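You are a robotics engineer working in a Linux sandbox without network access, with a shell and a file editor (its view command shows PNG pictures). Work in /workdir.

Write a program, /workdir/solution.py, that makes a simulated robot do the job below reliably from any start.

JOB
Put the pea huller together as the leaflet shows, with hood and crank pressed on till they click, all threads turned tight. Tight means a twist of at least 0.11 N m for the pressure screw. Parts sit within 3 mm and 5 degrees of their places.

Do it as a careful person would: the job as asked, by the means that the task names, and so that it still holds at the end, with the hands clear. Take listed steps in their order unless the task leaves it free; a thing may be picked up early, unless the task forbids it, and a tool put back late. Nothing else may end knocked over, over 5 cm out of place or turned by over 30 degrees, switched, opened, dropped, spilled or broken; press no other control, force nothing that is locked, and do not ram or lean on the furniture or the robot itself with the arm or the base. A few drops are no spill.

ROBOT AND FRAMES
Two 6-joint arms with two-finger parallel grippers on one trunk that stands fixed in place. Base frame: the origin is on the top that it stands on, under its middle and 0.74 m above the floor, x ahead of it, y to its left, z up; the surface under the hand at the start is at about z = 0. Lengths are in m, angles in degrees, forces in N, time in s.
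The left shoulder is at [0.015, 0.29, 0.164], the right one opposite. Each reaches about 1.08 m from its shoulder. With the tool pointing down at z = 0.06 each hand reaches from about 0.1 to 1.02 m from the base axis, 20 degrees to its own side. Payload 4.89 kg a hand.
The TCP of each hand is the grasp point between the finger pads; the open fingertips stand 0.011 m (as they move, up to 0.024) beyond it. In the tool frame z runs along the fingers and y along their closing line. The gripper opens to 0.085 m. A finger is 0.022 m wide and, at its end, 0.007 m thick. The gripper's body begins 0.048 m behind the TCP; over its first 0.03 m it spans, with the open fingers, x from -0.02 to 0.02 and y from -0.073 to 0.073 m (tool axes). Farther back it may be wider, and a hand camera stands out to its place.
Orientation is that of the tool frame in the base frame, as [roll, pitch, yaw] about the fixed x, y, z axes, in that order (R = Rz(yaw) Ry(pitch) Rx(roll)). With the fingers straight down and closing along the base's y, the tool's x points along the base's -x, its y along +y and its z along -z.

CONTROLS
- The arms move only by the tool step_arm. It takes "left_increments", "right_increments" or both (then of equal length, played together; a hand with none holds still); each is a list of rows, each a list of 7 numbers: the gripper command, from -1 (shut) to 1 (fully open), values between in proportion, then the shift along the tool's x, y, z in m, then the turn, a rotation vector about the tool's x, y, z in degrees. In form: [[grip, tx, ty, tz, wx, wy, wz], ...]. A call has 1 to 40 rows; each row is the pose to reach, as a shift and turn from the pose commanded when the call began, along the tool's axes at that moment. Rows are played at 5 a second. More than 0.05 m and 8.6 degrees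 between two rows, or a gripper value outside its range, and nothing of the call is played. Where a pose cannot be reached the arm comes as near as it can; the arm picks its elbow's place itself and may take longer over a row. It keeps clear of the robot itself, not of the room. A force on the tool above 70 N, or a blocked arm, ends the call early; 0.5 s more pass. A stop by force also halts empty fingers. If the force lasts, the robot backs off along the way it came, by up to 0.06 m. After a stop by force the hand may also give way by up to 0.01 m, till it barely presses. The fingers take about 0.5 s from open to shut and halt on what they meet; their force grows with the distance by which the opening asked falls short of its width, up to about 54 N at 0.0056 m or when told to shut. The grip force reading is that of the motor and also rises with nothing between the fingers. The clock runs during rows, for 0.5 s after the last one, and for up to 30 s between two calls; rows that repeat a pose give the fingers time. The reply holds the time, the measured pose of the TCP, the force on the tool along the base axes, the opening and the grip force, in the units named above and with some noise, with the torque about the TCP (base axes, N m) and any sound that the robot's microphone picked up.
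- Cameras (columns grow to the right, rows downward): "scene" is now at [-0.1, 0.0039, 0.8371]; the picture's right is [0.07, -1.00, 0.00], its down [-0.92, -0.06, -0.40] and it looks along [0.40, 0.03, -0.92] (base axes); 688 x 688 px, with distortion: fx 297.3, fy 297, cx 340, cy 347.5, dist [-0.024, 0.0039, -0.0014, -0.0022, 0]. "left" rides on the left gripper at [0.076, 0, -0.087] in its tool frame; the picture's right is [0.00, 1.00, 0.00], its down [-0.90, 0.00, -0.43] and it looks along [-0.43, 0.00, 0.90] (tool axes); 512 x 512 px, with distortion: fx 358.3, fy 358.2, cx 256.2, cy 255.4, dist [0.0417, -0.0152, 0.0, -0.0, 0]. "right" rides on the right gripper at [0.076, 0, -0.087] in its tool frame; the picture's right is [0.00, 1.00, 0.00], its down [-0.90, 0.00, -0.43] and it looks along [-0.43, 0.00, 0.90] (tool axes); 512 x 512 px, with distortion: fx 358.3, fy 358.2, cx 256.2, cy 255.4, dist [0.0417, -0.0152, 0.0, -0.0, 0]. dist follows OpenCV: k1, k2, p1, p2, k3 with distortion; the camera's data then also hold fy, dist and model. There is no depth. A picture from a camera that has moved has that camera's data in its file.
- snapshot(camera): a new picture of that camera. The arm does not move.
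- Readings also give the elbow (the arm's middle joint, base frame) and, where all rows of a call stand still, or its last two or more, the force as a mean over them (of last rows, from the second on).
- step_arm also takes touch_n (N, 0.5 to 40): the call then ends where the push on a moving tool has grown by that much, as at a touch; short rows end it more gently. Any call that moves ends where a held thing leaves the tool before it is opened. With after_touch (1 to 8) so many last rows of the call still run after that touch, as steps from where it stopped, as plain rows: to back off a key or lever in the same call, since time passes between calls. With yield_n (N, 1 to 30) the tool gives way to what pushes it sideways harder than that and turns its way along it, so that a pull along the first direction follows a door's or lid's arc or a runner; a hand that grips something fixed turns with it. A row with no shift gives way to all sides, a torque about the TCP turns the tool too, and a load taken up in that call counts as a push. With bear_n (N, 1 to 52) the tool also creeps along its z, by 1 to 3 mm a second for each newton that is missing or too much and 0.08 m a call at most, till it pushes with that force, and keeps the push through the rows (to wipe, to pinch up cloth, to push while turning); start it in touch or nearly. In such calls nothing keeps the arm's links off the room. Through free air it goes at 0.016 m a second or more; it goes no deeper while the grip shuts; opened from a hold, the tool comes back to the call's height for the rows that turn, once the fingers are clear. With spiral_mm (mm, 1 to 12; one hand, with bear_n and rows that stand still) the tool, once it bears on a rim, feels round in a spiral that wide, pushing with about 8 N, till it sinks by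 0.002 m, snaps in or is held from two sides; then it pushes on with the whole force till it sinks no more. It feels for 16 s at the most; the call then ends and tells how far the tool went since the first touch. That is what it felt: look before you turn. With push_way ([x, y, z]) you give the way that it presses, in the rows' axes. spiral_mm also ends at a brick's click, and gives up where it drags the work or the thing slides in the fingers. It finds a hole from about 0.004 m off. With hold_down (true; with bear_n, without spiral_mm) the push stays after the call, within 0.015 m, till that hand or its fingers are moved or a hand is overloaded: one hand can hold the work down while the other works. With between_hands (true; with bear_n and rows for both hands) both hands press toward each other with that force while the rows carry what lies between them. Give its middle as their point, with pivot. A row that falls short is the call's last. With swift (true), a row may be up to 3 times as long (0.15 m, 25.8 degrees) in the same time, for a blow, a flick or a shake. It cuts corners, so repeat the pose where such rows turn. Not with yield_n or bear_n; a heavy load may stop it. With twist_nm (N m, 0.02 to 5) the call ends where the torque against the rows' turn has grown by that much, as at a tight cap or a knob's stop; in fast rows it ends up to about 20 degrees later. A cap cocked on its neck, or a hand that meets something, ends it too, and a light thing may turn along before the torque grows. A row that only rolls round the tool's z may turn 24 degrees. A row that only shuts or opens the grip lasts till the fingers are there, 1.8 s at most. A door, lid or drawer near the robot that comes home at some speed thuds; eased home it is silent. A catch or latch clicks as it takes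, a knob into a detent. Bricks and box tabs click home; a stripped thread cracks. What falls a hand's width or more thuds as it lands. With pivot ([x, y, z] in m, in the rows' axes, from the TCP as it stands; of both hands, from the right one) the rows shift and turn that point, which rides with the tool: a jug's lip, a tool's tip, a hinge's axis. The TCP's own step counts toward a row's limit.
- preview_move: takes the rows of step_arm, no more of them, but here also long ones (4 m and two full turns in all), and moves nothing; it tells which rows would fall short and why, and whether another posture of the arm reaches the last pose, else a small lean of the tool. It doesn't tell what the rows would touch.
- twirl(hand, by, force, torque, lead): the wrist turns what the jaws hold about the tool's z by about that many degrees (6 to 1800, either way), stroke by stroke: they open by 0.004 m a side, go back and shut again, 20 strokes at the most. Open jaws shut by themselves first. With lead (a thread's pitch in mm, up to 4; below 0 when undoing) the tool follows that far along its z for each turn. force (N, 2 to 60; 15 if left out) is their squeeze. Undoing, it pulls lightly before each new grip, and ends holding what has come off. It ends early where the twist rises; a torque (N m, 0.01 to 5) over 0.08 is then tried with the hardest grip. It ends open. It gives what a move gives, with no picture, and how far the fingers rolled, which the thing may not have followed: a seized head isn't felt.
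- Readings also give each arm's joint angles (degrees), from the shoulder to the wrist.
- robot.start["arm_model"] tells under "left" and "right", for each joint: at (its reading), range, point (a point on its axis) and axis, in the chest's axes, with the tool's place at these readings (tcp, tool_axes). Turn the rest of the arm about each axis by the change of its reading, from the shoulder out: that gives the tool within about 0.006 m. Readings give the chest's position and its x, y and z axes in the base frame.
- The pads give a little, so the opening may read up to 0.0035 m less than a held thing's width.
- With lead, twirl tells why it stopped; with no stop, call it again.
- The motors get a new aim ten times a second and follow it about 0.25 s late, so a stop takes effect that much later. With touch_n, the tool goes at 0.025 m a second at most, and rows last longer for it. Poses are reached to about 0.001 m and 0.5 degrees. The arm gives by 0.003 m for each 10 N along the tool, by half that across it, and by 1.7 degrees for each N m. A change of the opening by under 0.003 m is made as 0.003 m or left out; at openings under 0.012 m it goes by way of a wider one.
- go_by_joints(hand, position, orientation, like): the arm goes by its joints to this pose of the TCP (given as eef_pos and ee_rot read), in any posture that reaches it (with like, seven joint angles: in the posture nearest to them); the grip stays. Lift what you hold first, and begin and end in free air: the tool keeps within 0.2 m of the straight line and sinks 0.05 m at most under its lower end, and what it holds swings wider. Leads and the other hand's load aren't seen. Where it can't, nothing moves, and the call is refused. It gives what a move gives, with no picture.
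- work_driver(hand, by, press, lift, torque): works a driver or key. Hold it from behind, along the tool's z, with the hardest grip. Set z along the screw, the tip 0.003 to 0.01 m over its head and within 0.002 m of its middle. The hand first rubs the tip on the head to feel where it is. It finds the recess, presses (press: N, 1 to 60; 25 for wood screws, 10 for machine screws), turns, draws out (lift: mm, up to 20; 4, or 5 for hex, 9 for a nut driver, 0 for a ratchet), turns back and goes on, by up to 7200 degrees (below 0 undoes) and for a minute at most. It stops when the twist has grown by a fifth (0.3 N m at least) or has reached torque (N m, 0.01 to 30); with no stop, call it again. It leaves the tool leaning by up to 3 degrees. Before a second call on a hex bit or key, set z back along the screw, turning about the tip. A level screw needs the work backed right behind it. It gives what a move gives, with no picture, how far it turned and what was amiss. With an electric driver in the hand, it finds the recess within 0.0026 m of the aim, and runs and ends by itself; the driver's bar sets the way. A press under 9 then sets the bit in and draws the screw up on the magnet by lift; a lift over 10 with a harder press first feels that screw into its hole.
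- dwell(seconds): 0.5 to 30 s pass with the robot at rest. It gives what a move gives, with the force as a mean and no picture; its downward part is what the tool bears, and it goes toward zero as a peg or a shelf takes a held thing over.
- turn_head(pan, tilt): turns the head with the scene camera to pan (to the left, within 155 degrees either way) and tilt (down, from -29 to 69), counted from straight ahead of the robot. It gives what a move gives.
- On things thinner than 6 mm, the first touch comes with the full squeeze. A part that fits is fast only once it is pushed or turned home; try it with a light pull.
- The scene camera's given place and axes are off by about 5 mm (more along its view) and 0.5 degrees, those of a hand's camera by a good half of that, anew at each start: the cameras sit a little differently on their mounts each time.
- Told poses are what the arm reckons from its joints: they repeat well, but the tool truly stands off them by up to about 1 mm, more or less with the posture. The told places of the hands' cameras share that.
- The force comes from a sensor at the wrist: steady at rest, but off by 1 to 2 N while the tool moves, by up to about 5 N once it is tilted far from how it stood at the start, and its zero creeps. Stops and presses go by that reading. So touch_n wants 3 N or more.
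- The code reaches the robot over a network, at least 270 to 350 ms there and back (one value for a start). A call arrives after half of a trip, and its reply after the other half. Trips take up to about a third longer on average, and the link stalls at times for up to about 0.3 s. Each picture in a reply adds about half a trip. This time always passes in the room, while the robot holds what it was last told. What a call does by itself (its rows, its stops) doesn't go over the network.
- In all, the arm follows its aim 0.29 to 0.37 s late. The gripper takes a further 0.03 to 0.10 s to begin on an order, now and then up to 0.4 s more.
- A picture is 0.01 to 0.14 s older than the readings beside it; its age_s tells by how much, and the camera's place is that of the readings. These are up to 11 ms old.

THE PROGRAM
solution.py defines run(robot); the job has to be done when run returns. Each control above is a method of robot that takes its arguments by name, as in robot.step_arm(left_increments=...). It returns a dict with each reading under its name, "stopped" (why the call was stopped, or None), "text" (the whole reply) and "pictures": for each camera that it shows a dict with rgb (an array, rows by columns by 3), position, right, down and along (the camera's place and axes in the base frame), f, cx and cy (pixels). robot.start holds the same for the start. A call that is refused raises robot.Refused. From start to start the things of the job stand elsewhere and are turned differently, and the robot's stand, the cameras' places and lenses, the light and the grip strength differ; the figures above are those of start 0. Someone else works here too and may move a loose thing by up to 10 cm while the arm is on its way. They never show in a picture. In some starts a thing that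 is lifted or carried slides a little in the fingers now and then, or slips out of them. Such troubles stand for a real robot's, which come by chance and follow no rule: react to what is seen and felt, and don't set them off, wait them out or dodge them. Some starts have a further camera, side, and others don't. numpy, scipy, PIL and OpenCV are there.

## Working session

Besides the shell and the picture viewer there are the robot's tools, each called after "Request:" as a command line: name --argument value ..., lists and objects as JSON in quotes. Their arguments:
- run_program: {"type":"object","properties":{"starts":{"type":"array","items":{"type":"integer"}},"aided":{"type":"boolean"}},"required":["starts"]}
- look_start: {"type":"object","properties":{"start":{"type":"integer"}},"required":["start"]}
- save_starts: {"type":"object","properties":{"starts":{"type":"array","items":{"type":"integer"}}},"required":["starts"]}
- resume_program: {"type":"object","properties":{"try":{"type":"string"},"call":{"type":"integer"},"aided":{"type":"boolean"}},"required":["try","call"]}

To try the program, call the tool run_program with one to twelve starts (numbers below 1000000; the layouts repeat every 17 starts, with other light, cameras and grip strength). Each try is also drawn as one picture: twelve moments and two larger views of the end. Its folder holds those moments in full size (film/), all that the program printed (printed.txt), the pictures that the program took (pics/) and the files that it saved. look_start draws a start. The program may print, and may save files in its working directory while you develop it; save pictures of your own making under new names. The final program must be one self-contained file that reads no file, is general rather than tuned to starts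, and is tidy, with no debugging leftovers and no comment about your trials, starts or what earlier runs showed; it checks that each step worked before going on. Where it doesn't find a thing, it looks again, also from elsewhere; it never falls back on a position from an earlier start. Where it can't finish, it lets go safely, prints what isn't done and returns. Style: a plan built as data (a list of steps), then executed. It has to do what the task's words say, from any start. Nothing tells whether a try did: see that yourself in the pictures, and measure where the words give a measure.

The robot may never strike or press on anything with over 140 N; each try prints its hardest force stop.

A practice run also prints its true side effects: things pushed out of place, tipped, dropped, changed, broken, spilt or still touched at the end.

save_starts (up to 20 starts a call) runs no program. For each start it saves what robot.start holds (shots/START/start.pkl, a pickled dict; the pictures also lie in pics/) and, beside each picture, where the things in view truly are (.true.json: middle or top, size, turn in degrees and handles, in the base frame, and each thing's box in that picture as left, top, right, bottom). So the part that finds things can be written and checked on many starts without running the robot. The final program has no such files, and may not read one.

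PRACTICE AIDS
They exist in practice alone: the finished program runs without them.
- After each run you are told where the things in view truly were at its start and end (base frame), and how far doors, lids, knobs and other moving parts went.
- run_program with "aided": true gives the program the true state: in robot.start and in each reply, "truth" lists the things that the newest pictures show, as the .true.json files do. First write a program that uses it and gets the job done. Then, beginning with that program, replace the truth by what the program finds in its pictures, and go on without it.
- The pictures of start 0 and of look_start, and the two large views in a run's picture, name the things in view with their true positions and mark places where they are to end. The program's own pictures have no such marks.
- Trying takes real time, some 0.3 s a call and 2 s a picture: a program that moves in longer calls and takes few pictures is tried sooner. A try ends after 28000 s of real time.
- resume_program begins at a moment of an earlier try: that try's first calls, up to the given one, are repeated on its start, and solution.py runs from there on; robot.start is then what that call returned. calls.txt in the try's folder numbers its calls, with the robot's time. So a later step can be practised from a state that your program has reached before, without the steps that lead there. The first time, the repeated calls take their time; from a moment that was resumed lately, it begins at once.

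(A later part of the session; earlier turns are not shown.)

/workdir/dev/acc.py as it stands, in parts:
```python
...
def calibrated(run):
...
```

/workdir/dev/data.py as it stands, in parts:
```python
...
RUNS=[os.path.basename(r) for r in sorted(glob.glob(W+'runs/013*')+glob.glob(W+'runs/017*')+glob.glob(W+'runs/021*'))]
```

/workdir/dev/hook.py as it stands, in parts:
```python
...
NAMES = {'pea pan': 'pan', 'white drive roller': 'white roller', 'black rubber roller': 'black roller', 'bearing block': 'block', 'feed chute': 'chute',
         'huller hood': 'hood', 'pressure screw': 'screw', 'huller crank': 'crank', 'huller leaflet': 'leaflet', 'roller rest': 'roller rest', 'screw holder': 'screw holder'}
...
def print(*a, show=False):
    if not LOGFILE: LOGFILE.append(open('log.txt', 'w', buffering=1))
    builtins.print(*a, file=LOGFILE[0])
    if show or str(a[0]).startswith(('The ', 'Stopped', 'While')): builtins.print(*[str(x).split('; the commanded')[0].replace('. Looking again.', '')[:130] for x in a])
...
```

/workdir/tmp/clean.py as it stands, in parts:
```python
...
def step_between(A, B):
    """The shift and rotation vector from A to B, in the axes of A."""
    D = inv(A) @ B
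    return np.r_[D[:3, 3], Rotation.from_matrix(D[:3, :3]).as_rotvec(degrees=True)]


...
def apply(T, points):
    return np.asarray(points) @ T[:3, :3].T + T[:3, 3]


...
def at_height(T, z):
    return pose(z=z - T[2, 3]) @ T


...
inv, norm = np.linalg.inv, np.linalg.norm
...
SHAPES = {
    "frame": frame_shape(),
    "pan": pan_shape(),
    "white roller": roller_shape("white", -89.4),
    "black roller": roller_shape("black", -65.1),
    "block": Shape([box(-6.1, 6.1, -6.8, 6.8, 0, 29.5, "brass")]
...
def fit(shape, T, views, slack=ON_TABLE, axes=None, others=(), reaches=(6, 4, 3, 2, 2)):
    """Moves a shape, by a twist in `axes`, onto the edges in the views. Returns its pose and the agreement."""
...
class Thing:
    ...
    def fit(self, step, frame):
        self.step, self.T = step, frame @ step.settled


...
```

```bash
cd /workdir; cat dev/kit.py dev/show.py dev/data.py dev/lg.sh dev/acc.py; ls runs/022_start12/pics | head -5; cat tmp/src_old/*job*.py | grep -n -A22 'def in_hand\|def snap_crank'
```

```text
import sys, os, glob, pickle
W='/workdir/'
exec(''.join(open(W+f'src/{n}.py').read() for n in ('s1_geometry','s2_shapes','s3_vision')+(('s4_finding',) if os.path.exists(W+'src/s4_finding.py') else ())))
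np.set_printoptions(precision=2, suppress=True, linewidth=200)
class FakeArm:
    def __init__(s, opening=85): s.opening=opening; s.mount_error=np.eye(4); s.told_mount=CAMERA
def draw(v, items, scale=1.5, crop=None, gain=1.3, flip=False, text=None, others=(), centre=None):
    img=cv2.resize(np.clip(v.rgb[:,:,::-1]*gain,0,255).astype(np.uint8),None,fx=scale,fy=scale,interpolation=cv2.INTER_CUBIC)
    allp=[]
    for k,it in enumerate(items):
        sh,T=it[:2]; col=it[2] if len(it)>2 else (255,0,255)
        idx=sh.outline(apply(inv(T),v.T[:3,3])); P=apply(T,sh.points[idx]); allp.append(v.project(P))
        if sh is not v.fingers: P=P[v.shows(apply(T,sh.points[idx]+0.7*sh.outward[idx]),others)]
        for p in (v.project(P)+0.5)*scale-0.5: cv2.circle(img,(int(round(p[0]*8)),int(round(p[1]*8))),6,col,-1,cv2.LINE_AA,3)
    if crop:
        uv=allp[0] if centre is None else np.array([centre]); c=((uv.min(0)+uv.max(0))/2).clip(0,511)*scale
        img=cv2.getRectSubPix(img,crop,(float(int(c[0]))+0.5,float(int(c[1]))+0.5))
    if flip: img=np.ascontiguousarray(img[::-1,::-1])
    if text: cv2.putText(img,text,(4,14),0,0.45,(0,255,255),1,cv2.LINE_AA)
    return img
def sheet(ims,out=W+'tmp/a.jpg',cols=3):
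    ims=list(ims)
    while len(ims)%cols: ims.append(ims[0]*0)
    cv2.imwrite(out,np.vstack([np.hstack(ims[r:r+cols]) for r in range(0,len(ims),cols)]),[1,90])
from kit import *
import argparse
def load(f, arms={}):
    d=pickle.load(open(f,'rb')); a=FakeArm(d['opening']); a.T=d['hand']; a.mount=d['mount']; a.side=d['side']
    pic=dict(d['pic']); pic['rgb']=cv2.imdecode(d['png'],1)
    v=View(pic,a); v.d=d; v.name=os.path.basename(f)[:-4]; v.file=f; v.truth=d['truth']; return v
if __name__=='__main__':
    a=argparse.ArgumentParser(); a.add_argument('files',nargs='+'); a.add_argument('-c',type=int,default=4); a.add_argument('-s',type=float,default=0.9); a.add_argument('-g',type=float,default=1.2); a.add_argument('-n',action='store_true'); a=a.parse_args()
    ims=[]
    for f in a.files:
        v=load(f); ims.append(draw(v,[] if a.n else [(SHAPES[k],T) for k,T,_ in v.d['things']],a.s,gain=a.g,flip=True,text=f.split('/')[-2][:14]+' '+v.name))
    sheet(ims,cols=min(a.c,len(ims)))
from show import *
NAMES = {'pea pan': 'pan', 'white drive roller': 'white roller', 'black rubber roller': 'black roller', 'bearing block': 'block', 'feed chute': 'chute',
         'huller hood': 'hood', 'pressure screw': 'screw', 'huller crank': 'crank', 'huller leaflet': 'leaflet', 'roller rest': 'roller rest', 'screw holder': 'screw holder'}
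def views(run, pat='v*'):
    fs=sorted(glob.glob(f'{W}runs/{run}/v*.pkl')); mounts={}
    for f in fs[::-1]:
        d=pickle.load(open(f,'rb')); mounts.setdefault(d['side'],d['mount'])
        if len(mounts)==2: break
    vs=[load(f) for f in sorted(glob.glob(f'{W}runs/{run}/{pat}.pkl'))]
    for v in vs: v.arm.mount=mounts[v.d['side']]; v.run=run
    return vs
RUNS=[os.path.basename(r) for r in sorted(glob.glob(W+'runs/013*')+glob.glob(W+'runs/017*')+glob.glob(W+'runs/021*'))]
#!/bin/bash
# lg.sh run pattern before after
grep -v "^>> find\|^>> choose\|^>> in_hand" /workdir/runs/$1/log.txt | grep -B${3:-10} -A${4:-2} "$2" | cut -c1-${5:-170} | sed 's/stopped in row \([0-9]*\) (\(left\|right\) hand):/stop\1/'
from data import *
import kit
if 'log' in sys.argv:
    def tone(self):
        t=cv2.transform(np.log(cv2.GaussianBlur(self.rgb.astype(np.float32),(0,0),0.7)+12),OPPONENTS); t[...,0]+=1000; return t*[1,1,1]
    src=open(W+'src/s3_vision.py').read(); a=src.index('def find_edges'); b=src.index('def levers')
    exec(src[a:b].replace(' / profile[..., :1].mean(1)',''),kit.__dict__); View.tone=property(lambda s: np.float32(tone(s)-[1000,0,0]))
def calibrated(run):
    vs=views(run); frames={}
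    for side in 'left','right':
        ms=[v for v in vs if 'measure' in v.name and v.d['side']==side]; arm=FakeArm(); arm.mount=CAMERA
        for v in vs:
            if v.d['side']==side: v.arm=arm
        F=[T for k,T,f in vs[-1].d['things'] if k=='frame'][0]
        frames[side],ag=calibrate(arm,F,ms)
    return vs,frames
def picks(vs):
    for i,v in enumerate(vs[:-2]):
        if 'pick' in v.name and 'pick' in vs[i+1].name and 'in_hand' in vs[i+2].name:
            tag=v.name.split('_')[-1]; kind=[k for k in SHAPES if k.replace(' ','')==tag][0]; h=vs[i+2]
            T=min([T for k,T,f in h.d['things'] if k==kind],key=lambda T:norm(T[:3,3]-h.hand[:3,3]))
            T=at_height(T,{'crank':10}.get(kind,23 if 'roller' in kind else 0))
            tr=[min([np.array(t['centre'])*1000 for t in u.truth if NAMES[t['name']]==kind],key=lambda c:norm(c-T[:3,3])) for u in vs[i:i+3]]
            if norm(tr[0]-tr[1])<2: yield kind,T,vs[i:i+3],tr
if __name__=='__main__':
    res={}
    for run in RUNS:
        vs,frames=calibrated(run); off={s:F[:3,3]-np.round(F[:3,3]/10)*10 for s,F in frames.items()}
        print(run,{s:(off[s][:2],step_between(CAMERA,[v for v in vs if v.d['side']==s][0].arm.mount)[:3]) for s in off}) if 'v' in sys.argv else 0
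        res.setdefault('frame',[]).extend([o[:2] for o in off.values()])
        for kind,T,(a,b,h),tr in picks(vs):
            sh=SHAPES[kind]; sl=(20,20,0,0,0,0 if kind=='screw' else 20)
            A,ga=fit(sh,T,[a],sl); B,gb=fit(sh,T,[b],sl); R=h.hand[:3,:3]
            H1,g1=fit(sh,B,[h],(2,2,0,0,0,0),h.hand); H,gh=fit(sh,B,[h],(2,2,2,0,3,0),h.hand)
            e=lambda U,c:(apply(U,sh.centre)-c-off[a.d['side']])@R
            res.setdefault(kind,[]).append(np.r_[e(A,tr[0])[:2],e(B,tr[1])[:2],((B-A)[:3,3]@R)[0],((H1-B)[:3,3]@R)[0],step_between(h.hand,H@inv(B)@h.hand)[[0,2,4]],ga,gb,gh])
    print('               A-truth     B-truth     B-A   H1-B  hand x z pitch   agree')
    for k,r in res.items(): print(k.ljust(13),np.mean(r,0),len(r)); print(' '*13,np.std(r,0))
000_left.json
000_left.png
000_right.json
000_right.png
000_scene.json
146:    def in_hand(self, part, held):
147-        arm = self.arm
148-        if arm.opening < 5:
149-            raise Trouble(f"the {part.kind} slipped out")
150-        view = self.look()
151-        T, agreed = fit(part.shape, view.hand @ held, [view], (2, 0, 2, 0, 3, 0), view.hand)
152-        return held
153-
154-    def bring(self, part, step, goal, held):
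155-        """Carries the part along the step's way and lowers it till it rests."""
156-        arm = self.arm
157-        way = [self.beside(goal, offset) for offset in step.way]
158-        arm.travel(way[0] @ inv(held), self.free_height(50))
159-        for T in way[1:]:
160-            arm.go(T @ inv(held), pace=20)
161-        held = self.in_hand(part, held)
162-        inward = -unit(np.array(step.way[-1], float))
163-        for a, b in NUDGES:
164-            nudge = np.array([a, 0, b] if inward[1] else [a, b, 0])
165-            arm.go(self.beside(way[-1], nudge) @ inv(held), pace=10, within=0.6)
166-            left = arm.feel(self.beside(goal, 3 * inward + nudge) @ inv(held), step.force) - 3
167-            print(f"   {part.kind}: {left:.1f} mm short", a, b)
168-            if left < step.short:
--
212:    def snap_crank(self, part, grip):
213-        """Pushes the crank home by its handle, then turns it till it hangs down."""
214-        arm, start = self.arm, self.arm.T
215-        snapped = self.press((0, 1, 0))
216-        arm.grip(32)
217-        arm.play(line(arm.T, self.beside(arm.T, (0, -16, 0)), pace=8))
218-        if not snapped:
219-            raise Trouble("the crank did not click")
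220-        start = part.T @ grip.T
221-        arm.go(start)
222-        arm.grip(0)
223-        arc = [self.beside(start, (55 * np.cos(a) - 55, 0, -55 * np.sin(a))) for a in np.radians(np.arange(5, 91, 5))]
224-        arm.follow(arc[:6])
225-        arm.grip(23.5)
226-        arm.follow([self.beside(T, (-1.7, 0, 0)) for T in arc[6:] + arc[-1:] * 2])
227-        arm.grip(36)
228-        part.T = part.T @ pose(pitch=90)
229-        arm.go(self.beside(arm.aim, (0, -12, 60)), pace=15)
230-
231-    def perform(self, step):
232-        part = self.find(step.kind)
233-        _, grip, goal = self.choose(part, step)
234-        held = self.pick(part, grip)
```

```bash
cd /workdir/dev; python3 show.py ../runs/022_start12/v023* ../runs/022_start12/v037* $(ls ../runs/022_start15/*in_hand* | head -1) $(ls ../runs/022_start16/*in_hand* | head -2) $(ls ../runs/022_start9/*in_hand_block* | head -3) -n -c 4 -s 0.95
```

```text
(no output)
```

View /workdir/tmp/a.jpg

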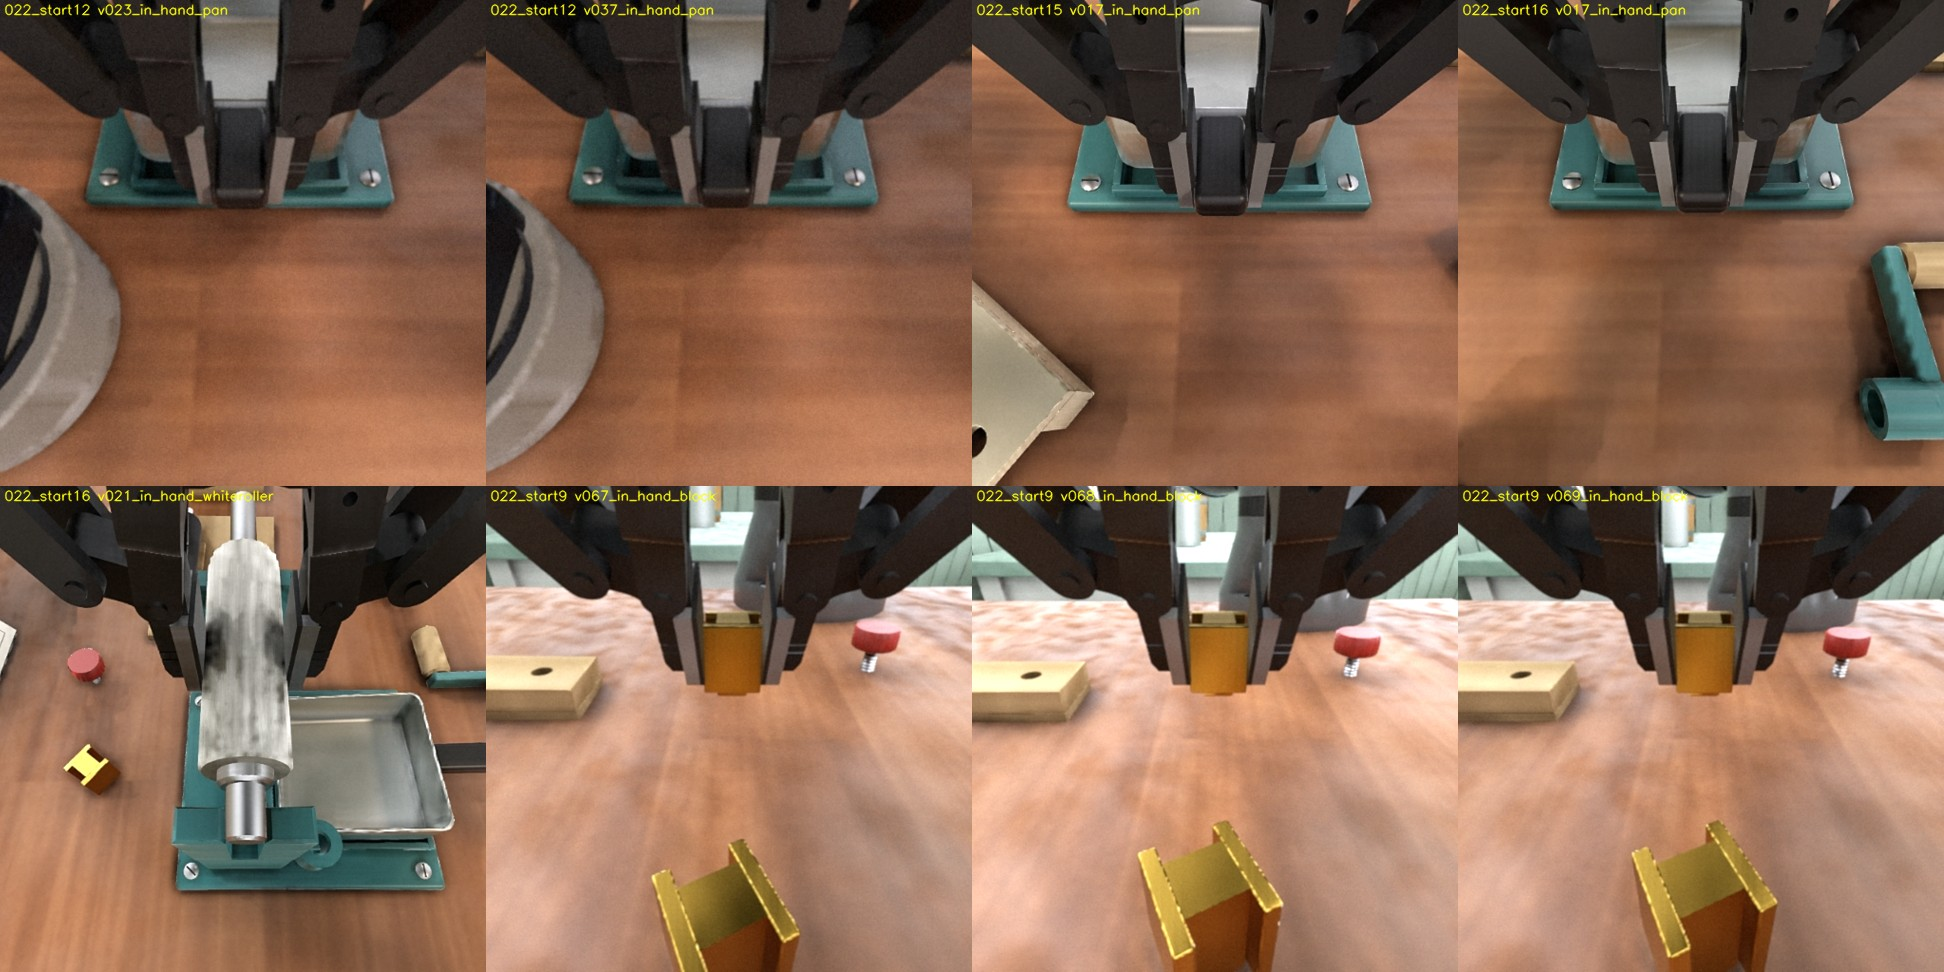

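```bash
cd /workdir; ls runs/021_start1 | grep pkl | tr '\n' ' '; echo; grep -n -B1 -A3 'in_hand_' runs/021_start1/log.txt | cut -c1-200 | head -40; ls runs/017_start4 | grep pkl | tr '\n' ' '
```

```text
v001_survey.pkl v002_survey.pkl v003_survey.pkl v004_measure_frame.pkl v005_measure_frame.pkl v006_measure_frame.pkl v007_measure_frame.pkl v008_survey.pkl v009_survey.pkl v010_survey.pkl v011_measure_frame.pkl v012_measure_frame.pkl v013_measure_frame.pkl v014_measure_frame.pkl v015_pick_pan.pkl v016_pick_pan.pkl v017_in_hand_pan.pkl v018_in_hand_pan.pkl v019_inspect_pan.pkl v020_pick_whiteroller.pkl v021_pick_whiteroller.pkl v022_in_hand_whiteroller.pkl v023_in_hand_whiteroller.pkl v024_inspect_whiteroller.pkl v025_pick_blackroller.pkl v026_pick_blackroller.pkl v027_in_hand_blackroller.pkl v028_in_hand_blackroller.pkl v029_inspect_blackroller.pkl v030_pick_block.pkl v031_pick_block.pkl v032_in_hand_block.pkl v033_in_hand_block.pkl v034_inspect_block.pkl v035_pick_block.pkl v036_pick_block.pkl v037_lost_block.pkl v038_lost_block.pkl v039_lost_block.pkl v040_pick_chute.pkl v041_pick_chute.pkl v042_in_hand_chute.pkl v043_lost_chute.pkl v044_lost_chute.pkl v045_lost_chute.pkl v046_pick_chute.pkl v047_pick_chute.pkl v048_in_hand_chute.pkl v049_in_hand_chute.pkl v050_inspect_chute.pkl v051_pick_hood.pkl v052_pick_hood.pkl v053_in_hand_hood.pkl v054_in_hand_hood.pkl v055_inspect_hood.pkl v056_pick_screw.pkl v057_pick_screw.pkl v058_in_hand_screw.pkl v059_in_hand_screw.pkl v060_inspect_screw.pkl v061_pick_screw.pkl v062_pick_screw.pkl v063_in_hand_screw.pkl v064_in_hand_screw.pkl v065_inspect_screw.pkl v066_lost_crank.pkl v067_lost_crank.pkl 
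68-[53] 111s l n3  [316.   28.1  40.5] [-179.7    0.    74.1] F[-0.2  0.1  0.6] w17.9/49
69:>> in_hand_pan real 97
70:  VIEW v017_in_hand_pan [330.  78.  18.] y-16 t0
71-  fit ['pan'] [335.4  96.9   0.6] 74.1 moved [ 0.2  0.   0.5 -0.  -0.1  0. ] agree 0.69
72-[55] 114s l n5  [316.   28.4  70.2] [-179.6    0.    74.1] F[ 0.4  0.1 -1.3] w17.9/49
73->> bring_pan real 100
--
76-[58] 122s l n3  [150.2 -99.4  62.9] [-180.    -0.1   -0.5] F[ 0.2  0.5 -1.3] w17.9/49
77:>> in_hand_pan real 110
78:  VIEW v018_in_hand_pan [ 202. -100.   41.] y-90 t0
79-  fit ['pan'] [ 221.6 -100.    23. ] -0.5 moved [ 0.2  0.   0.5 -0.  -0.4  0. ] agree 0.61
80-[60] 124s l n2  [150.1 -99.4  62.5] [-180.     0.1    0. ] F[ 0.1  0.6 -1.2] w17.9/48
81-[61] 125s l n2  [150.1 -99.4  62.5] [-180.     0.1    0. ] F[ 0.1  0.9 -0.7] w17.9/49
--
105-[76] 150s l n3  [ 287.5 -309.2   39.5] [179.8   0.2  89.7] F[0.1 0.9 1.7] w30.0/49
106:>> in_hand_whiteroller real 138
107:  VIEW v022_in_hand_whiteroller [ 288. -322.   23.] y-180 t90
108-  fit ['white roller'] [ 287.6 -310.    21.4] -0.3 moved [ 0.  -0.7 -1.6 -1.6  0.   0. ] agree 0.62
109-[78] 152s l n5  [ 288.1 -309.5   69.3] [179.8   0.2  89.7] F[ 0.4  0.3 -2. ] w30.0/49
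110->> bring_whiteroller real 141
111-[79] 156s l n14  [ 289.3 -100.5  165. ] [-179.8   -0.1   89.7] F[ 0.4  0.3 -1.5] w29.6/49
112:>> in_hand_whiteroller real 145
113:  VIEW v023_in_hand_whiteroller [ 289. -114.  148.] y172 t90
114-  fit ['white roller'] [ 289.3 -100.   149.6] -0.3 moved [ 0.   0.5  1.1  1.9 -0.  -0. ] agree 0.64
115-[81] 158s l n2  [ 289.4 -100.7  165.1] [-179.8   -0.1   89.7] F[ 0.5  0.1 -1.7] w29.6/49
116-[82] 159s l n2  [ 289.5 -100.6  164.5] [-179.6    0.3   90.2] F[ 0.7 -0.1 -1.2] w29.6/49
--
144-[101] 206s r n3  [ 352.2 -311.1   39.3] [180.    0.2 -90.1] F[ 0.3 -0.4 -0.1] w30.0/49
145:>> in_hand_blackroller real 193
146:  VIEW v027_in_hand_blackroller [ 352. -310.   23.] y-2 t90
147-  fit ['black roller'] [ 352.2 -309.5   20.8] -0.1 moved [ 0.   1.5 -2.2  1.7 -0.  -0. ] agree 0.71
148-[103] 208s r n4  [ 352.2 -311.    69.3] [180.    0.2 -90.1] F[-0.7  0.1 -2.9] w30.0/49
149->> bring_blackroller real 197
150-[104] 212s r n14  [ 289.4 -100.   163.9] [180.    0.2 -90.1] F[ 0.   0.1 -2.4] w29.6/49
151:>> in_hand_blackroller real 201
152:  VIEW v028_in_hand_blackroller [290. -99. 148.] y0 t90
153-  fit ['black roller'] [289.4 -98.5 145.4] -0.1 moved [ 0.   1.4 -2.2  1.8 -0.  -0. ] agree 0.71
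154-[106] 214s r n2  [ 289.5 -100.1  164.1] [180.    0.2 -90.1] F[-0.1  0.1 -2.2] w29.6/48
155-[107] 218s r n14 {'touch_n': 8} [ 290.2 -100.4  126.3] [180.    0.1 -90.1] F[-0.7  0.  -2. ] w29.6/48 stopped in row 14 (right hand): TOUCH
--
v001_survey.pkl v002_survey.pkl v003_survey.pkl v004_measure_frame.pkl v005_measure_frame.pkl v006_measure_frame.pkl v007_measure_frame.pkl v008_survey.pkl v009_survey.pkl v010_survey.pkl v011_measure_frame.pkl v012_measure_frame.pkl v013_measure_frame.pkl v014_measure_frame.pkl v015_pick_pan.pkl v016_pick_pan.pkl v017_in_hand_pan.pkl v018_in_hand_pan.pkl v019_inspect_pan.pkl v020_pick_whiteroller.pkl v021_pick_whiteroller.pkl v022_in_hand_whiteroller.pkl v023_in_hand_whiteroller.pkl v024_inspect_whiteroller.pkl v025_pick_blackroller.pkl v026_pick_blackroller.pkl v027_in_hand_blackroller.pkl v028_in_hand_blackroller.pkl v029_inspect_blackroller.pkl v030_pick_block.pkl v031_pick_block.pkl v032_in_hand_block.pkl 
```

```bash
cd /workdir; sed -n 1,145p tmp/src_old/*job*.py | grep -n -A25 'def pick'; cat dev/aided.py | head -70
```

```text
126:    def pick(self, part, grip):
127-        """Looks at the part twice on the way down, grips it and lifts it."""
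128-        arm = self.arm
129-        arm.asked_opening = arm.WIDEST
130-        self.relocate(part, self.visit(part.T @ grip.T @ pose(z=-110)))
131-        arm.asked_opening = grip.opening + 10
132-        arm.go(part.T @ grip.T @ pose(z=-45))
133-        self.relocate(part, self.look())
134-        arm.asked_opening = grip.opening
135-        T = part.T @ grip.T
136-        arm.go(T @ pose(z=-38), within=0.8)
137-        if arm.feel(T, 8, pace=5) > 2:
138-            raise Trouble(f"the fingers met something over the {part.kind}")
139-        arm.grip(0)
140-        if abs(arm.opening - grip.width) > 3:
141-            raise Trouble(f"the fingers did not close on the {part.kind}")
142-        held = self.in_hand(part, twist(step_between(arm.T, T) * (1, 0, 1, 0, 1, 0)) @ inv(grip.T))
143-        arm.go(pose(z=30) @ arm.aim, pace=10, within=4)
144-        return held
145-


def truth_pose(t, rest=None):
    kind = NAMES[t['name']]; c = np.array(t['centre']) * 1000; yaw = t['yaw']
    yaw += {'crank': 0, 'screw holder': 0, 'screw': 0}.get(kind, 90)
    if 'roller' in kind and kind != 'roller rest': yaw = rest if rest is not None else 0
    return kind, pose(*c, yaw) @ pose(*-SHAPES[kind].centre)
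def find_frame(self):
    if not self.things:
        best = None
        for v in self.views:
            t = v.tone; mask = (t[..., 1] < -0.35).astype(np.uint8)
            pts = np.array([[x, y, 0.] for x in range(-120, 45, 8) for y in range(-70, 71, 10)])
            for x in range(140, 380, 6):
                for y in range(-200, 200, 6):
                    uv = v.project(pts + (x, y, 8)).round().astype(int); ok = np.all((uv >= 0) & (uv < 512), 1)
                    s = mask[uv[ok, 1], uv[ok, 0]].sum() - 1e-3 * x
                    if best is None or s > best[0]: best = s, x, y
        cands = [fit(SHAPES['frame'], pose(best[1] + dx, best[2] + dy), self.views, reaches=(10, 8, 6, 4, 3, 2, 2)) for dx in (-10, 0, 10) for dy in (-8, 8)]
        self.things.append(Thing('frame', max(cands, key=lambda c: c[1])[0])); self.things[0].fitted = True
    return self.things[0]
def take_stock(self):
    seen = {(t['name'], tuple(t['centre'])): t for v in self.views for t in v.truth}
    rest = [t['yaw'] + 90 for t in seen.values() if t['name'] == 'roller rest']
    for t in seen.values():
        kind, T = truth_pose(t, rest[0] if rest else None)
        if not any(x.kind == kind and apart(x.T, T)[0] < 15 for x in self.things): self.things.append(Thing(kind, T))
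    print('stock', [(x.kind, x.T[:3, 3]) for x in self.things])
def find(self, kind):
    return next(x for x in self.things if x.kind == kind and not x.fitted)
def relocate(self, part, view):
    c = [truth_pose(t, bearing(part.T[:2, 0]))[1] for t in view.truth if NAMES[t['name']] == part.kind]
    T = min(c, key=lambda T: apart(T, part.T)[0])
    if apart(T, part.T)[0] > 4: print('!! MOVED', part.kind, part.T[:3, 3], T[:3, 3]); part.T = T
    slack = (20, 20, 0, 0, 0, 0 if part.kind == 'screw' else 20)
    part.T, ag = fit(part.shape, part.T, [view], slack, others=self.bodies(part))
Job.find_frame, Job.take_stock, Job.find, Job.relocate = find_frame, take_stock, find, relocate
_perform = Job.perform
def perform(self, step):
    for attempt in range(6):
        part = self.find(step.kind)
        try:
            _perform(self, step); print('OK', step.kind, show=attempt > 0); return
        except Trouble as e:
            arm = self.arm; at = arm.T[:3, 3]; part.fitted = False
            arm.asked_opening = min(arm.opening + 20, 85); arm.play(line(arm.T, at_height(arm.T, max(arm.T[2, 3], self.free_height()))))
            arm.asked_opening = 85; arm.play([arm.aim] * 5)
            LOG['tag'] = 'lost_' + step.kind.replace(' ', ''); v = self.look()
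            c = [t for t in v.truth if NAMES[t['name']] == step.kind and not any(x is not part and x.kind == step.kind and norm(apply(x.T, x.shape.centre) - np.array(t['centre']) * 1000) < 6 for x in self.things)]
            print('LOST', step.kind, str(e)[-90:].split(';')[0], 'tcp', at, [(np.array(t['centre']) * 1000, t['yaw'], t['tilt'], t['foot_top_z']) for t in c], show=True)
            t = c[0] if c else None
            if t:
                for look in (0, 90):
                    U = tool(*np.array(t['centre'][:2]) * 1000, 230, look + 15) @ pose(-20, 0, 0)
                    if arm.can_follow(arm.route(arm.aim, U, self.free_height())): self.visit(U)
            if t and t['foot_top_z'][0] < 0.001 and t['tilt'] < 3 and 'roller' not in step.kind or t and 'roller' in step.kind and abs(t['centre'][2] - 0.023) < 0.002:
                part.T = truth_pose(t, bearing(part.T[:2, 0]))[1]
            else:
                part.T = pose(2000); part.fitted = True; return
Job.perform = perform
```

```bash
cd /workdir/dev; cat > h1.py <<'EOF'
from acc import *
import re
def pairs():
    for run in RUNS:
        vs,frames=calibrated(run)
        for i,v in enumerate(vs[:-1]):
            if 'in_hand' in v.name and 'pick' in vs[i-1].name and 'in_hand' in vs[i+1].name:
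                tag=v.name.split('_')[-1]; kind=[k for k in SHAPES if k.replace(' ','')==tag][0]; h=v; g=vs[i+1]
                T=min([T for k,T,f in h.d['things'] if k==kind],key=lambda T:norm(T[:3,3]-h.hand[:3,3]))
                T=at_height(T,{'crank':10}.get(kind,23 if 'roller' in kind else 0))
                sl=(20,20,0,0,0,0 if kind=='screw' else 20)
                T,_=fit(SHAPES[kind],T,[vs[i-1]],sl)
                held=inv(h.d['hand'])@T
                # square it up
                R=held[:3,:3]; Rq=np.round(R) if kind!='screw' else R
                c=apply(held,{'pan':(-71,0,28),'crank':(55,-50,0),'chute':(-24,0,30)}.get(kind,(0,0,0)))
                if abs(np.linalg.det(Rq))==1 and kind!='screw':
                    p=np.array({'pan':(-71,0,28),'crank':(55,-50,0),'chute':(-24,0,30)}.get(kind,(0,0,0)),float)
                    held[:3,:3]=Rq; held[:3,3]=c*[1,0,1]-Rq@p
                else: held[1,3]=0
                tr=[apply(inv(u.hand),min([np.array(t['centre'])*1000 for t in u.truth if NAMES[t['name']]==kind] or [np.zeros(3)],key=lambda c:norm(c-u.hand[:3,3]))) for u in (h,g)]
                oth=[(SHAPES[k],U) for k,U,f in g.d['things'] if k=='frame' or f]
                yield run,kind,held,h,g,tr[1]-tr[0],oth
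if __name__=='__main__':
    D=list(pairs())
    for d in D:
        for v in d[3:5]: v.fingers=None
    pickle.dump(D,open(W+'tmp/pairs.pkl','wb')); print(len(D))
EOF
OMP_NUM_THREADS=1 python3 - <<'EOF'
from h1 import *
D=list(pairs()); print(len(D))
res={}
for run,kind,held,h,g,tr,oth in D:
    sh=SHAPES[kind]; out=[]
    for sl,re_ in (((0,0,6,0,0,0),(10,6,4,3,2,2)),((0.3,0,6,0,0.7,0),(10,6,4,3,2,2))):
        for v in h,g:
            T,a=fit(sh,v.hand@held,[v],sl,v.hand,(),re_); s=step_between(v.hand,T@inv(held))
            out+= [s[2],a] if sl[0]==0 else [s[0],s[2],s[4]]
    res.setdefault(kind,[]).append((run,tr[2],out))
for k,r in res.items():
    print(k)
    for run,t,o in r: print('  ',run.ljust(12),f'{t:5.1f}',np.array(o[:4]),np.array(o[4:]))
EOF
```

```text
108
pan
   013_start0    -0.4 [0.69 0.75 0.74 0.7 ] [0.49 0.35 0.06 0.38 0.8  0.38]
   017_start2    -0.1 [-0.02  0.69 -0.25  0.72] [-0.01 -0.27 -0.34 -0.16 -0.12 -0.12]
   017_start3    -0.6 [-0.68  0.56 -0.67  0.77] [ 0.3  -1.02  0.36  0.1  -0.83 -0.29]
   017_start4     2.1 [0.33 0.81 2.7  0.58] [0.24 0.24 0.29 0.74 1.76 0.66]
   017_start5     0.4 [-0.14  0.7  -0.37  0.64] [-0.35  0.26 -0.07 -0.   -0.03  0.69]
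   021_start1    -0.6 [-0.34  0.7  -0.24  0.65] [ 0.03 -0.47 -0.17  0.07 -0.26  0.07]
   021_start10    0.1 [0.14 0.71 0.27 0.73] [ 0.01  0.07  0.37  0.17 -0.14 -0.45]
   021_start11    0.3 [ 0.25  0.79 -1.28  0.71] [-0.14  0.24 -0.15 -0.09 -0.8   0.66]
   021_start3     2.2 [-1.19  0.55  0.07  0.55] [-0.63 -0.82 -0.38 -0.28  0.39  0.13]
   021_start7     0.3 [-1.11  0.6  -1.26  0.58] [ 0.17 -0.82  0.76  0.57 -1.15  0.17]
   021_start8    -0.1 [-1.13  0.55 -1.57  0.51] [ 0.94 -1.09  0.05  1.22 -1.49  0.06]
   021_start9     2.1 [0.19 0.75 1.58 0.62] [-0.39  0.47 -0.31  1.19 -0.81 -0.5 ]
white roller
   013_start0     0.3 [0.57 0.72 0.5  0.72] [-0.09  0.8  -0.15 -0.1   0.63 -0.02]
   017_start2    -0.1 [0.19 0.53 0.18 0.5 ] [ 0.29  1.11 -1.58  0.29  1.15 -1.68]
   017_start4    -0.9 [-0.17  0.64 -0.19  0.65] [-0.29  0.34 -0.3   0.64 -0.32 -0.23]
   017_start5    -0.2 [-0.03  0.71 -0.1   0.7 ] [ 0.15  0.23 -0.49  0.84 -0.4  -0.25]
   021_start1     0.4 [0.14 0.54 0.31 0.61] [-0.44  1.01 -0.96 -0.84  0.33  0.58]
   021_start10   -0.4 [-0.27  0.62 -0.22  0.71] [-0.3   1.5  -1.8  -0.33  1.48 -1.71]
   021_start11   -0.9 [-0.94  0.26 -1.05  0.26] [-0.83  0.87 -1.5  -0.83  0.86 -1.5 ]
   021_start3     0.6 [-0.12  0.61 -0.57  0.58] [-0.69  1.31 -1.23 -0.02  0.17 -0.52]
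   021_start4    -0.4 [-0.12  0.55 -0.15  0.61] [ 0.02  0.92 -1.08  0.74 -0.23 -0.12]
   021_start7     0.2 [2.26 0.59 0.43 0.44] [-0.53  2.37 -1.87 -0.2   1.78 -1.41]
   021_start8     0.5 [1.57 0.39 1.53 0.43] [-0.17  1.64 -1.38 -0.14  1.56 -1.06]
   021_start9     0.4 [0.43 0.67 0.38 0.72] [-0.1   1.76 -1.49 -0.35  1.41 -0.97]
black roller
   013_start0     0.5 [-0.14  0.82 -0.14  0.82] [-0.09 -0.56  0.66 -0.08  0.09 -0.11]
   017_start2    -0.6 [-0.38  0.56 -0.37  0.57] [-0.11  0.57 -1.09  0.    0.56 -1.17]
   017_start4    -0.7 [0.23 0.81 0.26 0.78] [ 0.11 -0.19  0.36  0.13  0.13 -0.06]
   017_start5    -0.2 [-0.28  0.68 -0.34  0.68] [ 0.04  0.9  -1.32 -0.24 -0.49  0.52]
   021_start1    -0.4 [0.1  0.73 0.13 0.67] [-0.58  1.04 -0.55 -0.23  1.32 -1.17]
   021_start10    0.0 [-0.1   0.61 -0.15  0.61] [-0.22  0.96 -1.2  -0.21  0.82 -1.06]
   021_start11   -0.4 [-0.66  0.25 -0.56  0.33] [-0.16  0.76 -1.09 -0.1   0.88 -1.24]
   021_start3    -0.4 [-0.29  0.6  -0.19  0.6 ] [-0.21  0.83 -1.17 -0.25  0.9  -1.21]
   021_start4    -0.4 [-0.06  0.69 -0.05  0.71] [-0.   -0.69  0.76 -0.01  0.2  -0.23]
   021_start7     0.1 [-0.36  0.35 -0.3   0.38] [ 0.08 -1.06  0.67 -0.02  1.44 -1.65]
   021_start8     0.8 [0.27 0.39 0.35 0.4 ] [-0.03  0.09  0.43 -0.01  1.47 -1.07]
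   021_start9    -0.2 [0.13 0.73 0.15 0.7 ] [-0.23  0.4  -0.15  0.01  0.89 -0.94]
block
   013_start0    -0.2 [-0.29  0.91 -0.3   0.91] [-0.09 -0.16 -0.04  0.01 -0.26 -0.12]
   013_start0    -0.6 [-0.77  0.88 -0.74  0.81] [-0.13 -0.54 -0.16 -0.02 -0.63 -0.17]
   017_start2     0.3 [-0.27  0.77 -0.4   0.78] [-0.28  0.29 -0.45 -0.07 -0.1  -0.64]
   017_start2     2.4 [0.1  0.94 3.04 0.87] [-0.05  0.16  0.02  0.11  3.13 -0.52]
   017_start5    -0.5 [-0.74  0.86 -0.73  0.88] [ 0.04 -0.65 -0.34 -0.08 -0.46 -0.41]
   017_start5    -0.4 [-0.86  0.75 -0.82  0.85] [-0.28 -0.44  0.01 -0.28 -0.38 -0.07]
   021_start1    -0.2 [-0.75  0.88 -0.68  0.85] [-0.19 -0.32 -0.68 -0.12 -0.28 -0.85]
   021_start10    0.1 [-0.29  0.89 -0.26  0.82] [-0.14 -0.05 -0.21  0.01 -0.12 -0.45]
   021_start10   -0.4 [-0.08  0.85 -0.32  0.9 ] [ 0.13 -0.11 -0.48  0.04 -0.09 -0.42]
   021_start11   -0.9 [-0.19  0.46 -0.22  0.49] [-0.25  0.06  0.24 -0.09 -0.17  0.21]
   021_start11    0.3 [-0.44  0.95 -0.4   0.95] [-0.11 -0.17 -0.47 -0.12 -0.11 -0.55]
   021_start3    -0.1 [-0.87  0.92 -0.85  0.87] [-0.14 -0.53 -0.55  0.03 -0.66 -0.74]
   021_start3     2.1 [-0.48  0.64  1.85  0.65] [-0.06 -0.43  0.08 -0.09  2.19 -0.6 ]
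   021_start4    -0.2 [0.23 0.84 0.29 0.75] [-0.12  0.32  0.25 -0.14  0.46  0.09]
   021_start4     2.0 [0.74 0.49 5.   0.46] [ 0.18 -0.21  0.75 -0.13  4.69 -1.54]
   021_start7    -0.1 [-4.51  0.5  -4.43  0.46] [-0.22 -1.49 -0.85 -0.15 -1.91 -0.66]
   021_start7     0.2 [0.11 0.83 0.06 0.89] [ 0.08 -0.01  0.04  0.05  0.04 -0.14]
   021_start8     0.0 [-0.18  0.57 -0.24  0.49] [ 0.08 -0.11 -0.57 -0.05  0.04 -0.6 ]
   021_start8     2.4 [-0.1   0.57  2.38  0.55] [ 0.09 -0.09 -0.39  0.02  2.53 -0.41]
   021_start9     0.1 [0.3  0.8  0.43 0.88] [-0.12  0.56 -0.3  -0.11  0.61 -0.35]
   021_start9     0.2 [0.25 0.91 0.18 0.93] [ 0.    0.33 -0.24  0.16  0.06 -0.21]
chute
   013_start0     0.5 [-0.22  0.73 -0.49  0.73] [-0.23  0.43 -0.41 -0.24  0.13 -0.29]
   017_start2     0.1 [0.68 0.8  0.53 0.88] [ 0.17  0.73 -0.47  0.3   0.52 -0.49]
   017_start5     0.2 [-0.19  0.82 -0.34  0.85] [-0.27  0.22 -0.14 -0.11 -0.1  -0.15]
   021_start1    -0.5 [-0.06  0.88 -0.15  0.89] [ 0.03 -0.03 -0.15  0.27 -0.28 -0.26]
   021_start10    3.2 [0.19 0.78 3.41 0.85] [ 0.01  0.28 -0.22 -0.    3.5  -0.18]
   021_start11    0.2 [-0.46  0.78 -0.66  0.85] [-0.2  -0.15 -0.17 -0.13 -0.32 -0.21]
   021_start3     4.9 [0.23 0.67 5.47 0.63] [-0.16  0.46 -0.05 -0.07  5.94 -0.36]
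   021_start4     3.7 [0.48 0.76 4.44 0.69] [ 0.54  0.13 -0.49  0.36  4.04 -0.12]
   021_start7    -0.7 [-0.36  0.7  -0.51  0.72] [-0.28  0.4  -0.31 -0.21  0.19 -0.25]
   021_start8     0.4 [ 0.16  0.69 -0.1   0.53] [ 0.1   0.5  -0.66 -0.1   1.   -0.8 ]
hood
   013_start0     0.0 [0.04 0.85 0.   0.8 ] [-0.23  0.14  0.05 -0.18  0.1  -0.01]
   017_start2     0.8 [0.37 0.87 0.33 0.84] [-0.21  0.53 -0.19 -0.2   0.43 -0.17]
   017_start5    -1.0 [-0.17  0.87  0.11  0.86] [ 0.1  -0.41 -0.09  0.22 -0.41 -0.28]
   021_start1    -0.2 [-0.11  0.73 -0.26  0.71] [ 0.17 -0.26 -0.02  0.14 -0.37  0.03]
   021_start10    0.1 [0.2  0.3  0.02 0.43] [ 0.53 -1.1   0.54  0.57 -1.04  0.53]
   021_start11   -0.1 [0.11 0.83 0.42 0.69] [ 0.33 -0.41 -0.1   0.31 -0.58 -0.07]
   021_start3    -0.6 [1.96 0.57 2.18 0.53] [-0.01  1.94 -0.14  0.25  1.95 -0.47]
   021_start4     0.2 [0.32 0.4  0.04 0.46] [ 0.92 -0.23 -0.17  0.92 -0.48 -0.04]
   021_start7     0.0 [-2.09  0.58 -2.25  0.57] [-0.43  2.04  0.32 -0.02  1.49 -0.51]
   021_start8     0.2 [ 0.7   0.34 -1.96  0.37] [-0.23  3.66 -0.29  0.51 -3.12 -0.14]
   021_start9    -0.3 [4.24 0.45 4.33 0.4 ] [-0.28  4.23 -0.11 -0.29  4.33 -0.15]
screw
   013_start0     0.2 [-0.27  0.85 -0.05  0.76] [-0.   -0.36  0.31 -0.07 -0.19  0.64]
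   013_start0     0.1 [-0.45  0.91 -0.64  0.91] [-0.19 -0.36  0.43 -0.08 -0.64  0.35]
   017_start2     0.1 [-0.08  0.88 -0.03  0.93] [-0.21  0.14  0.15 -0.21  0.08  0.52]
   017_start2     0.6 [0.11 0.87 0.18 0.91] [-0.12  0.13  0.39 -0.21  0.25  0.49]
   017_start5    -0.1 [0.06 0.89 0.06 0.92] [-0.17  0.1   0.46 -0.19  0.12  0.46]
   017_start5     0.3 [0.13 0.86 0.04 0.88] [-0.03  0.09  0.17 -0.11  0.09  0.26]
   021_start1    -0.4 [0.18 0.91 0.24 0.95] [-0.2   0.23  0.51 -0.17  0.23  0.62]
   021_start1    -0.1 [-0.03  0.95  0.02  0.94] [-0.17  0.2  -0.01 -0.2   0.07  0.54]
   021_start10   -1.0 [-0.18  0.62 -0.46  0.69] [-0.06 -0.03 -0.2   0.11 -0.68  0.19]
   021_start10   -0.0 [-0.31  0.68 -0.1   0.75] [-0.12 -0.31  0.5  -0.12 -0.08  0.35]
   021_start11   -0.7 [-0.46  0.59 -0.23  0.58] [-0.19 -0.3   0.45 -0.11 -0.26  0.47]
   021_start11   -0.2 [-0.64  0.59 -0.26  0.55] [-0.14 -0.57  0.31 -0.15 -0.31  0.56]
   021_start3    -0.5 [0.19 0.67 0.27 0.61] [-0.    0.11  0.29 -0.08  0.2   0.51]
   021_start3     0.2 [-0.73  0.89 -0.53  0.89] [-0.1  -0.7   0.31 -0.3  -0.31  0.53]
   021_start4    -0.5 [-0.22  0.86 -0.13  0.84] [-0.15 -0.24  0.57 -0.22 -0.12  0.64]
   021_start4     0.0 [-0.33  0.95  0.16  0.87] [-0.29 -0.18  0.5  -0.2   0.15  0.62]
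   021_start7     0.1 [-0.29  0.76 -0.12  0.73] [ 0.01 -0.41  0.31 -0.04 -0.22  0.37]
   021_start8     0.1 [0.04 0.52 0.1  0.48] [-0.02  0.07 -0.04 -0.    0.04  0.12]
   021_start8     0.6 [-0.17  0.53 -0.11  0.62] [-0.06 -0.05 -0.13  0.17 -0.4   0.31]
   021_start9    -0.9 [-0.23  0.43 -0.24  0.42] [ 0.07 -0.27 -0.14  0.1  -0.29  0.01]
   021_start9    -0.8 [-0.15  0.36 -0.23  0.41] [ 0.06 -0.3   0.3   0.07 -0.4   0.17]
crank
   013_start0    -0.2 [-0.42  0.67 -0.37  0.65] [-0.01 -0.79  0.53 -0.19 -0.66  0.69]
   017_start2     0.7 [-0.44  0.3  -0.1   0.32] [ 0.1   0.25 -0.85  0.04  0.08 -0.35]
   017_start5    -0.4 [0.04 0.43 0.15 0.39] [ 0.16  0.13 -0.63  0.08  0.19 -0.36]
   021_start10    0.0 [ 0.14  0.35 -0.2   0.33] [-0.21  0.46 -0.13 -0.16  0.08 -0.1 ]
   021_start11   -0.1 [0.6  0.39 0.37 0.44] [-0.    0.63 -0.51  0.1   0.34 -0.42]
   021_start4     0.4 [-0.59  0.52 -0.37  0.4 ] [-0.07 -0.35 -0.39 -0.02 -0.26 -0.14]
   021_start7     0.3 [-0.36  0.4  -0.54  0.32] [-0.26  0.1  -0.51 -0.24  0.   -0.58]
   021_start8    -0.0 [ 0.    0.45 -0.08  0.38] [-0.06  0.27 -0.61 -0.1   0.3  -0.51]
   021_start9    -0.2 [-0.79  0.35 -0.54  0.3 ] [-0.05 -0.43 -0.59 -0.23 -0.34  0.1 ]
```

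```bash
cd /workdir/dev; python3 show.py ../runs/022_start12/v038* ../runs/022_start13/*check_pan* ../runs/022_start16/*check_pan* ../runs/022_start14/*check_pan* ../runs/022_start12/*review* ../runs/022_start13/*review* -c 4 -s 0.95; cd ..; for s in 12 13 14 16; do grep -A2 'VIEW.*check_pan' runs/022_start$s/log.txt | cut -c1-200; grep -A40 '>> review' runs/022_start$s/log.txt | grep ' fit' | cut -c1-200; done
```

```text
  VIEW v038_check_pan
>> sits_pan real 620 cpu 105
  fit pan [ 121.3 -100.5    8.    -0.     0.     0.4] moved [-0.9  0.4  0.   0.  -0.   0.4] mis 1.1 agree 0.70
  fit pan [ 121.1 -101.3    8.    -0.     0.    -0.2] moved [-1.  -0.6 -0.  -0.   0.  -0.2] mis 1.2 agree 0.81
  fit chute [ 156.8 -100.3   67.7   -0.    -3.2    0.1] moved [ 1.   0.3 -0.1  0.  -0.   0. ] mis 1.1 agree 0.92
  fit hood [ 190.2 -100.3  128.    -0.     0.     0. ] moved [ 0.4  0.3 -0.   0.  -0.  -0.1] mis 0.5 agree 0.84
  fit screw [ 190.5 -157.2  147.    -0.     0.    -0. ] moved [ 0.5  0.4  0.   0.  -0.  -0.1] mis 0.7 agree 0.81
  fit screw [190.4 -43.5 147.   -0.    0.   -0.1] moved [ 0.7  0.1  0.   0.   0.  -0.2] mis 0.7 agree 0.80
  fit crank [ 190.7 -171.8   80.    -0.2   90.     0. ] moved [-0.  -0.2  0.7 -0.1  0.   0. ] mis 0.9 agree 0.90
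  VIEW v018_check_pan
>> sits_pan real 365 cpu 77
  fit pan [221.2  49.6   8.    0.    0.    0.6] moved [ 0.2  0.3 -0.   0.   0.   0.5] mis 0.6 agree 0.79
  fit pan [221.   49.5   8.    0.    0.    0.5] moved [-1.  -0.6 -0.  -0.   0.   0.3] mis 1.3 agree 0.95
  fit chute [256.8  50.3  67.7   0.   -3.2   0.1] moved [ 1.1  0.1 -0.1 -0.  -0.  -0. ] mis 1.1 agree 0.91
  fit hood [290.2  50.1 128.    0.    0.    0.2] moved [ 0.5 -0.2  0.   0.  -0.   0.1] mis 0.6 agree 0.84
  fit screw [290.6  -7.  147.    0.    0.   -0.1] moved [ 0.8 -0.2  0.   0.  -0.  -0.3] mis 0.8 agree 0.77
  fit screw [290.1 107.4 147.    0.    0.   -0. ] moved [ 0.5  0.2  0.   0.   0.  -0.2] mis 0.6 agree 0.94
  fit crank [290.7 -21.3  80.    0.8  90.    0. ] moved [-0.  -0.6  0.9  0.9  0.   0. ] mis 0.9 agree 0.89
  VIEW v024_check_pan
>> sits_pan real 403 cpu 90
  fit pan [221.4  48.9   8.   -0.    0.    0.1] moved [-0.2 -0.2 -0.   0.   0.  -0. ] mis 0.3 agree 0.78
  fit pan [221.8  48.2   8.    0.    0.    0.4] moved [-1.  -1.  -0.  -0.   0.   0.3] mis 1.6 agree 0.72
  fit chute [257.4  49.2  67.7   0.   -3.2   0.1] moved [ 0.8 -0.2 -0.  -0.  -0.  -0. ] mis 0.8 agree 0.79
  fit hood [290.7  49.4 128.    0.    0.    0.3] moved [ 0.1 -0.   0.   0.  -0.   0.2] mis 0.4 agree 0.83
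  fit screw [291.1  -7.3 147.    0.    0.    0.2] moved [ 0.5  0.3  0.   0.  -0.   0.1] mis 0.6 agree 0.72
  fit screw [290.3 106.4 147.    0.    0.   -0.2] moved [-0.2 -0.  -0.   0.  -0.  -0.3] mis 0.2 agree 0.80
  fit crank [290.8 -22.3  80.   -0.2  90.    0. ] moved [-0.  -0.7  0.2 -0.1  0.  -0. ] mis 0.7 agree 0.80
  VIEW v018_check_pan
>> sits_pan real 353 cpu 78
  fit pan [ 221.3 -100.     8.    -0.     0.    -0.1] moved [-0.9  0.2 -0.   0.   0.  -0.1] mis 0.9 agree 0.70
  fit pan [ 220.8 -100.3    8.    -0.     0.    -0.6] moved [-1.4 -0.1 -0.   0.   0.  -0.7] mis 1.8 agree 0.82
  fit chute [256.8 -99.9  67.7  -0.   -3.2  -0.1] moved [ 0.9  0.3 -0.1 -0.  -0.  -0.1] mis 1.0 agree 0.89
  fit hood [ 290.2 -100.2  128.    -0.     0.    -0.1] moved [ 0.4 -0.1 -0.   0.   0.  -0.1] mis 0.5 agree 0.84
  fit screw [ 290.2 -157.1  147.    -0.     0.     0.1] moved [ 0.2  0.1 -0.  -0.  -0.   0. ] mis 0.3 agree 0.85
  fit screw [290.3 -43.1 147.   -0.    0.   -0.1] moved [ 0.4  0.  -0.   0.   0.  -0.2] mis 0.4 agree 0.81
  fit crank [ 290.8 -171.6   80.     0.7   90.     0. ] moved [-0.  -0.4  0.8  0.7  0.   0. ] mis 0.8 agree 0.92
```

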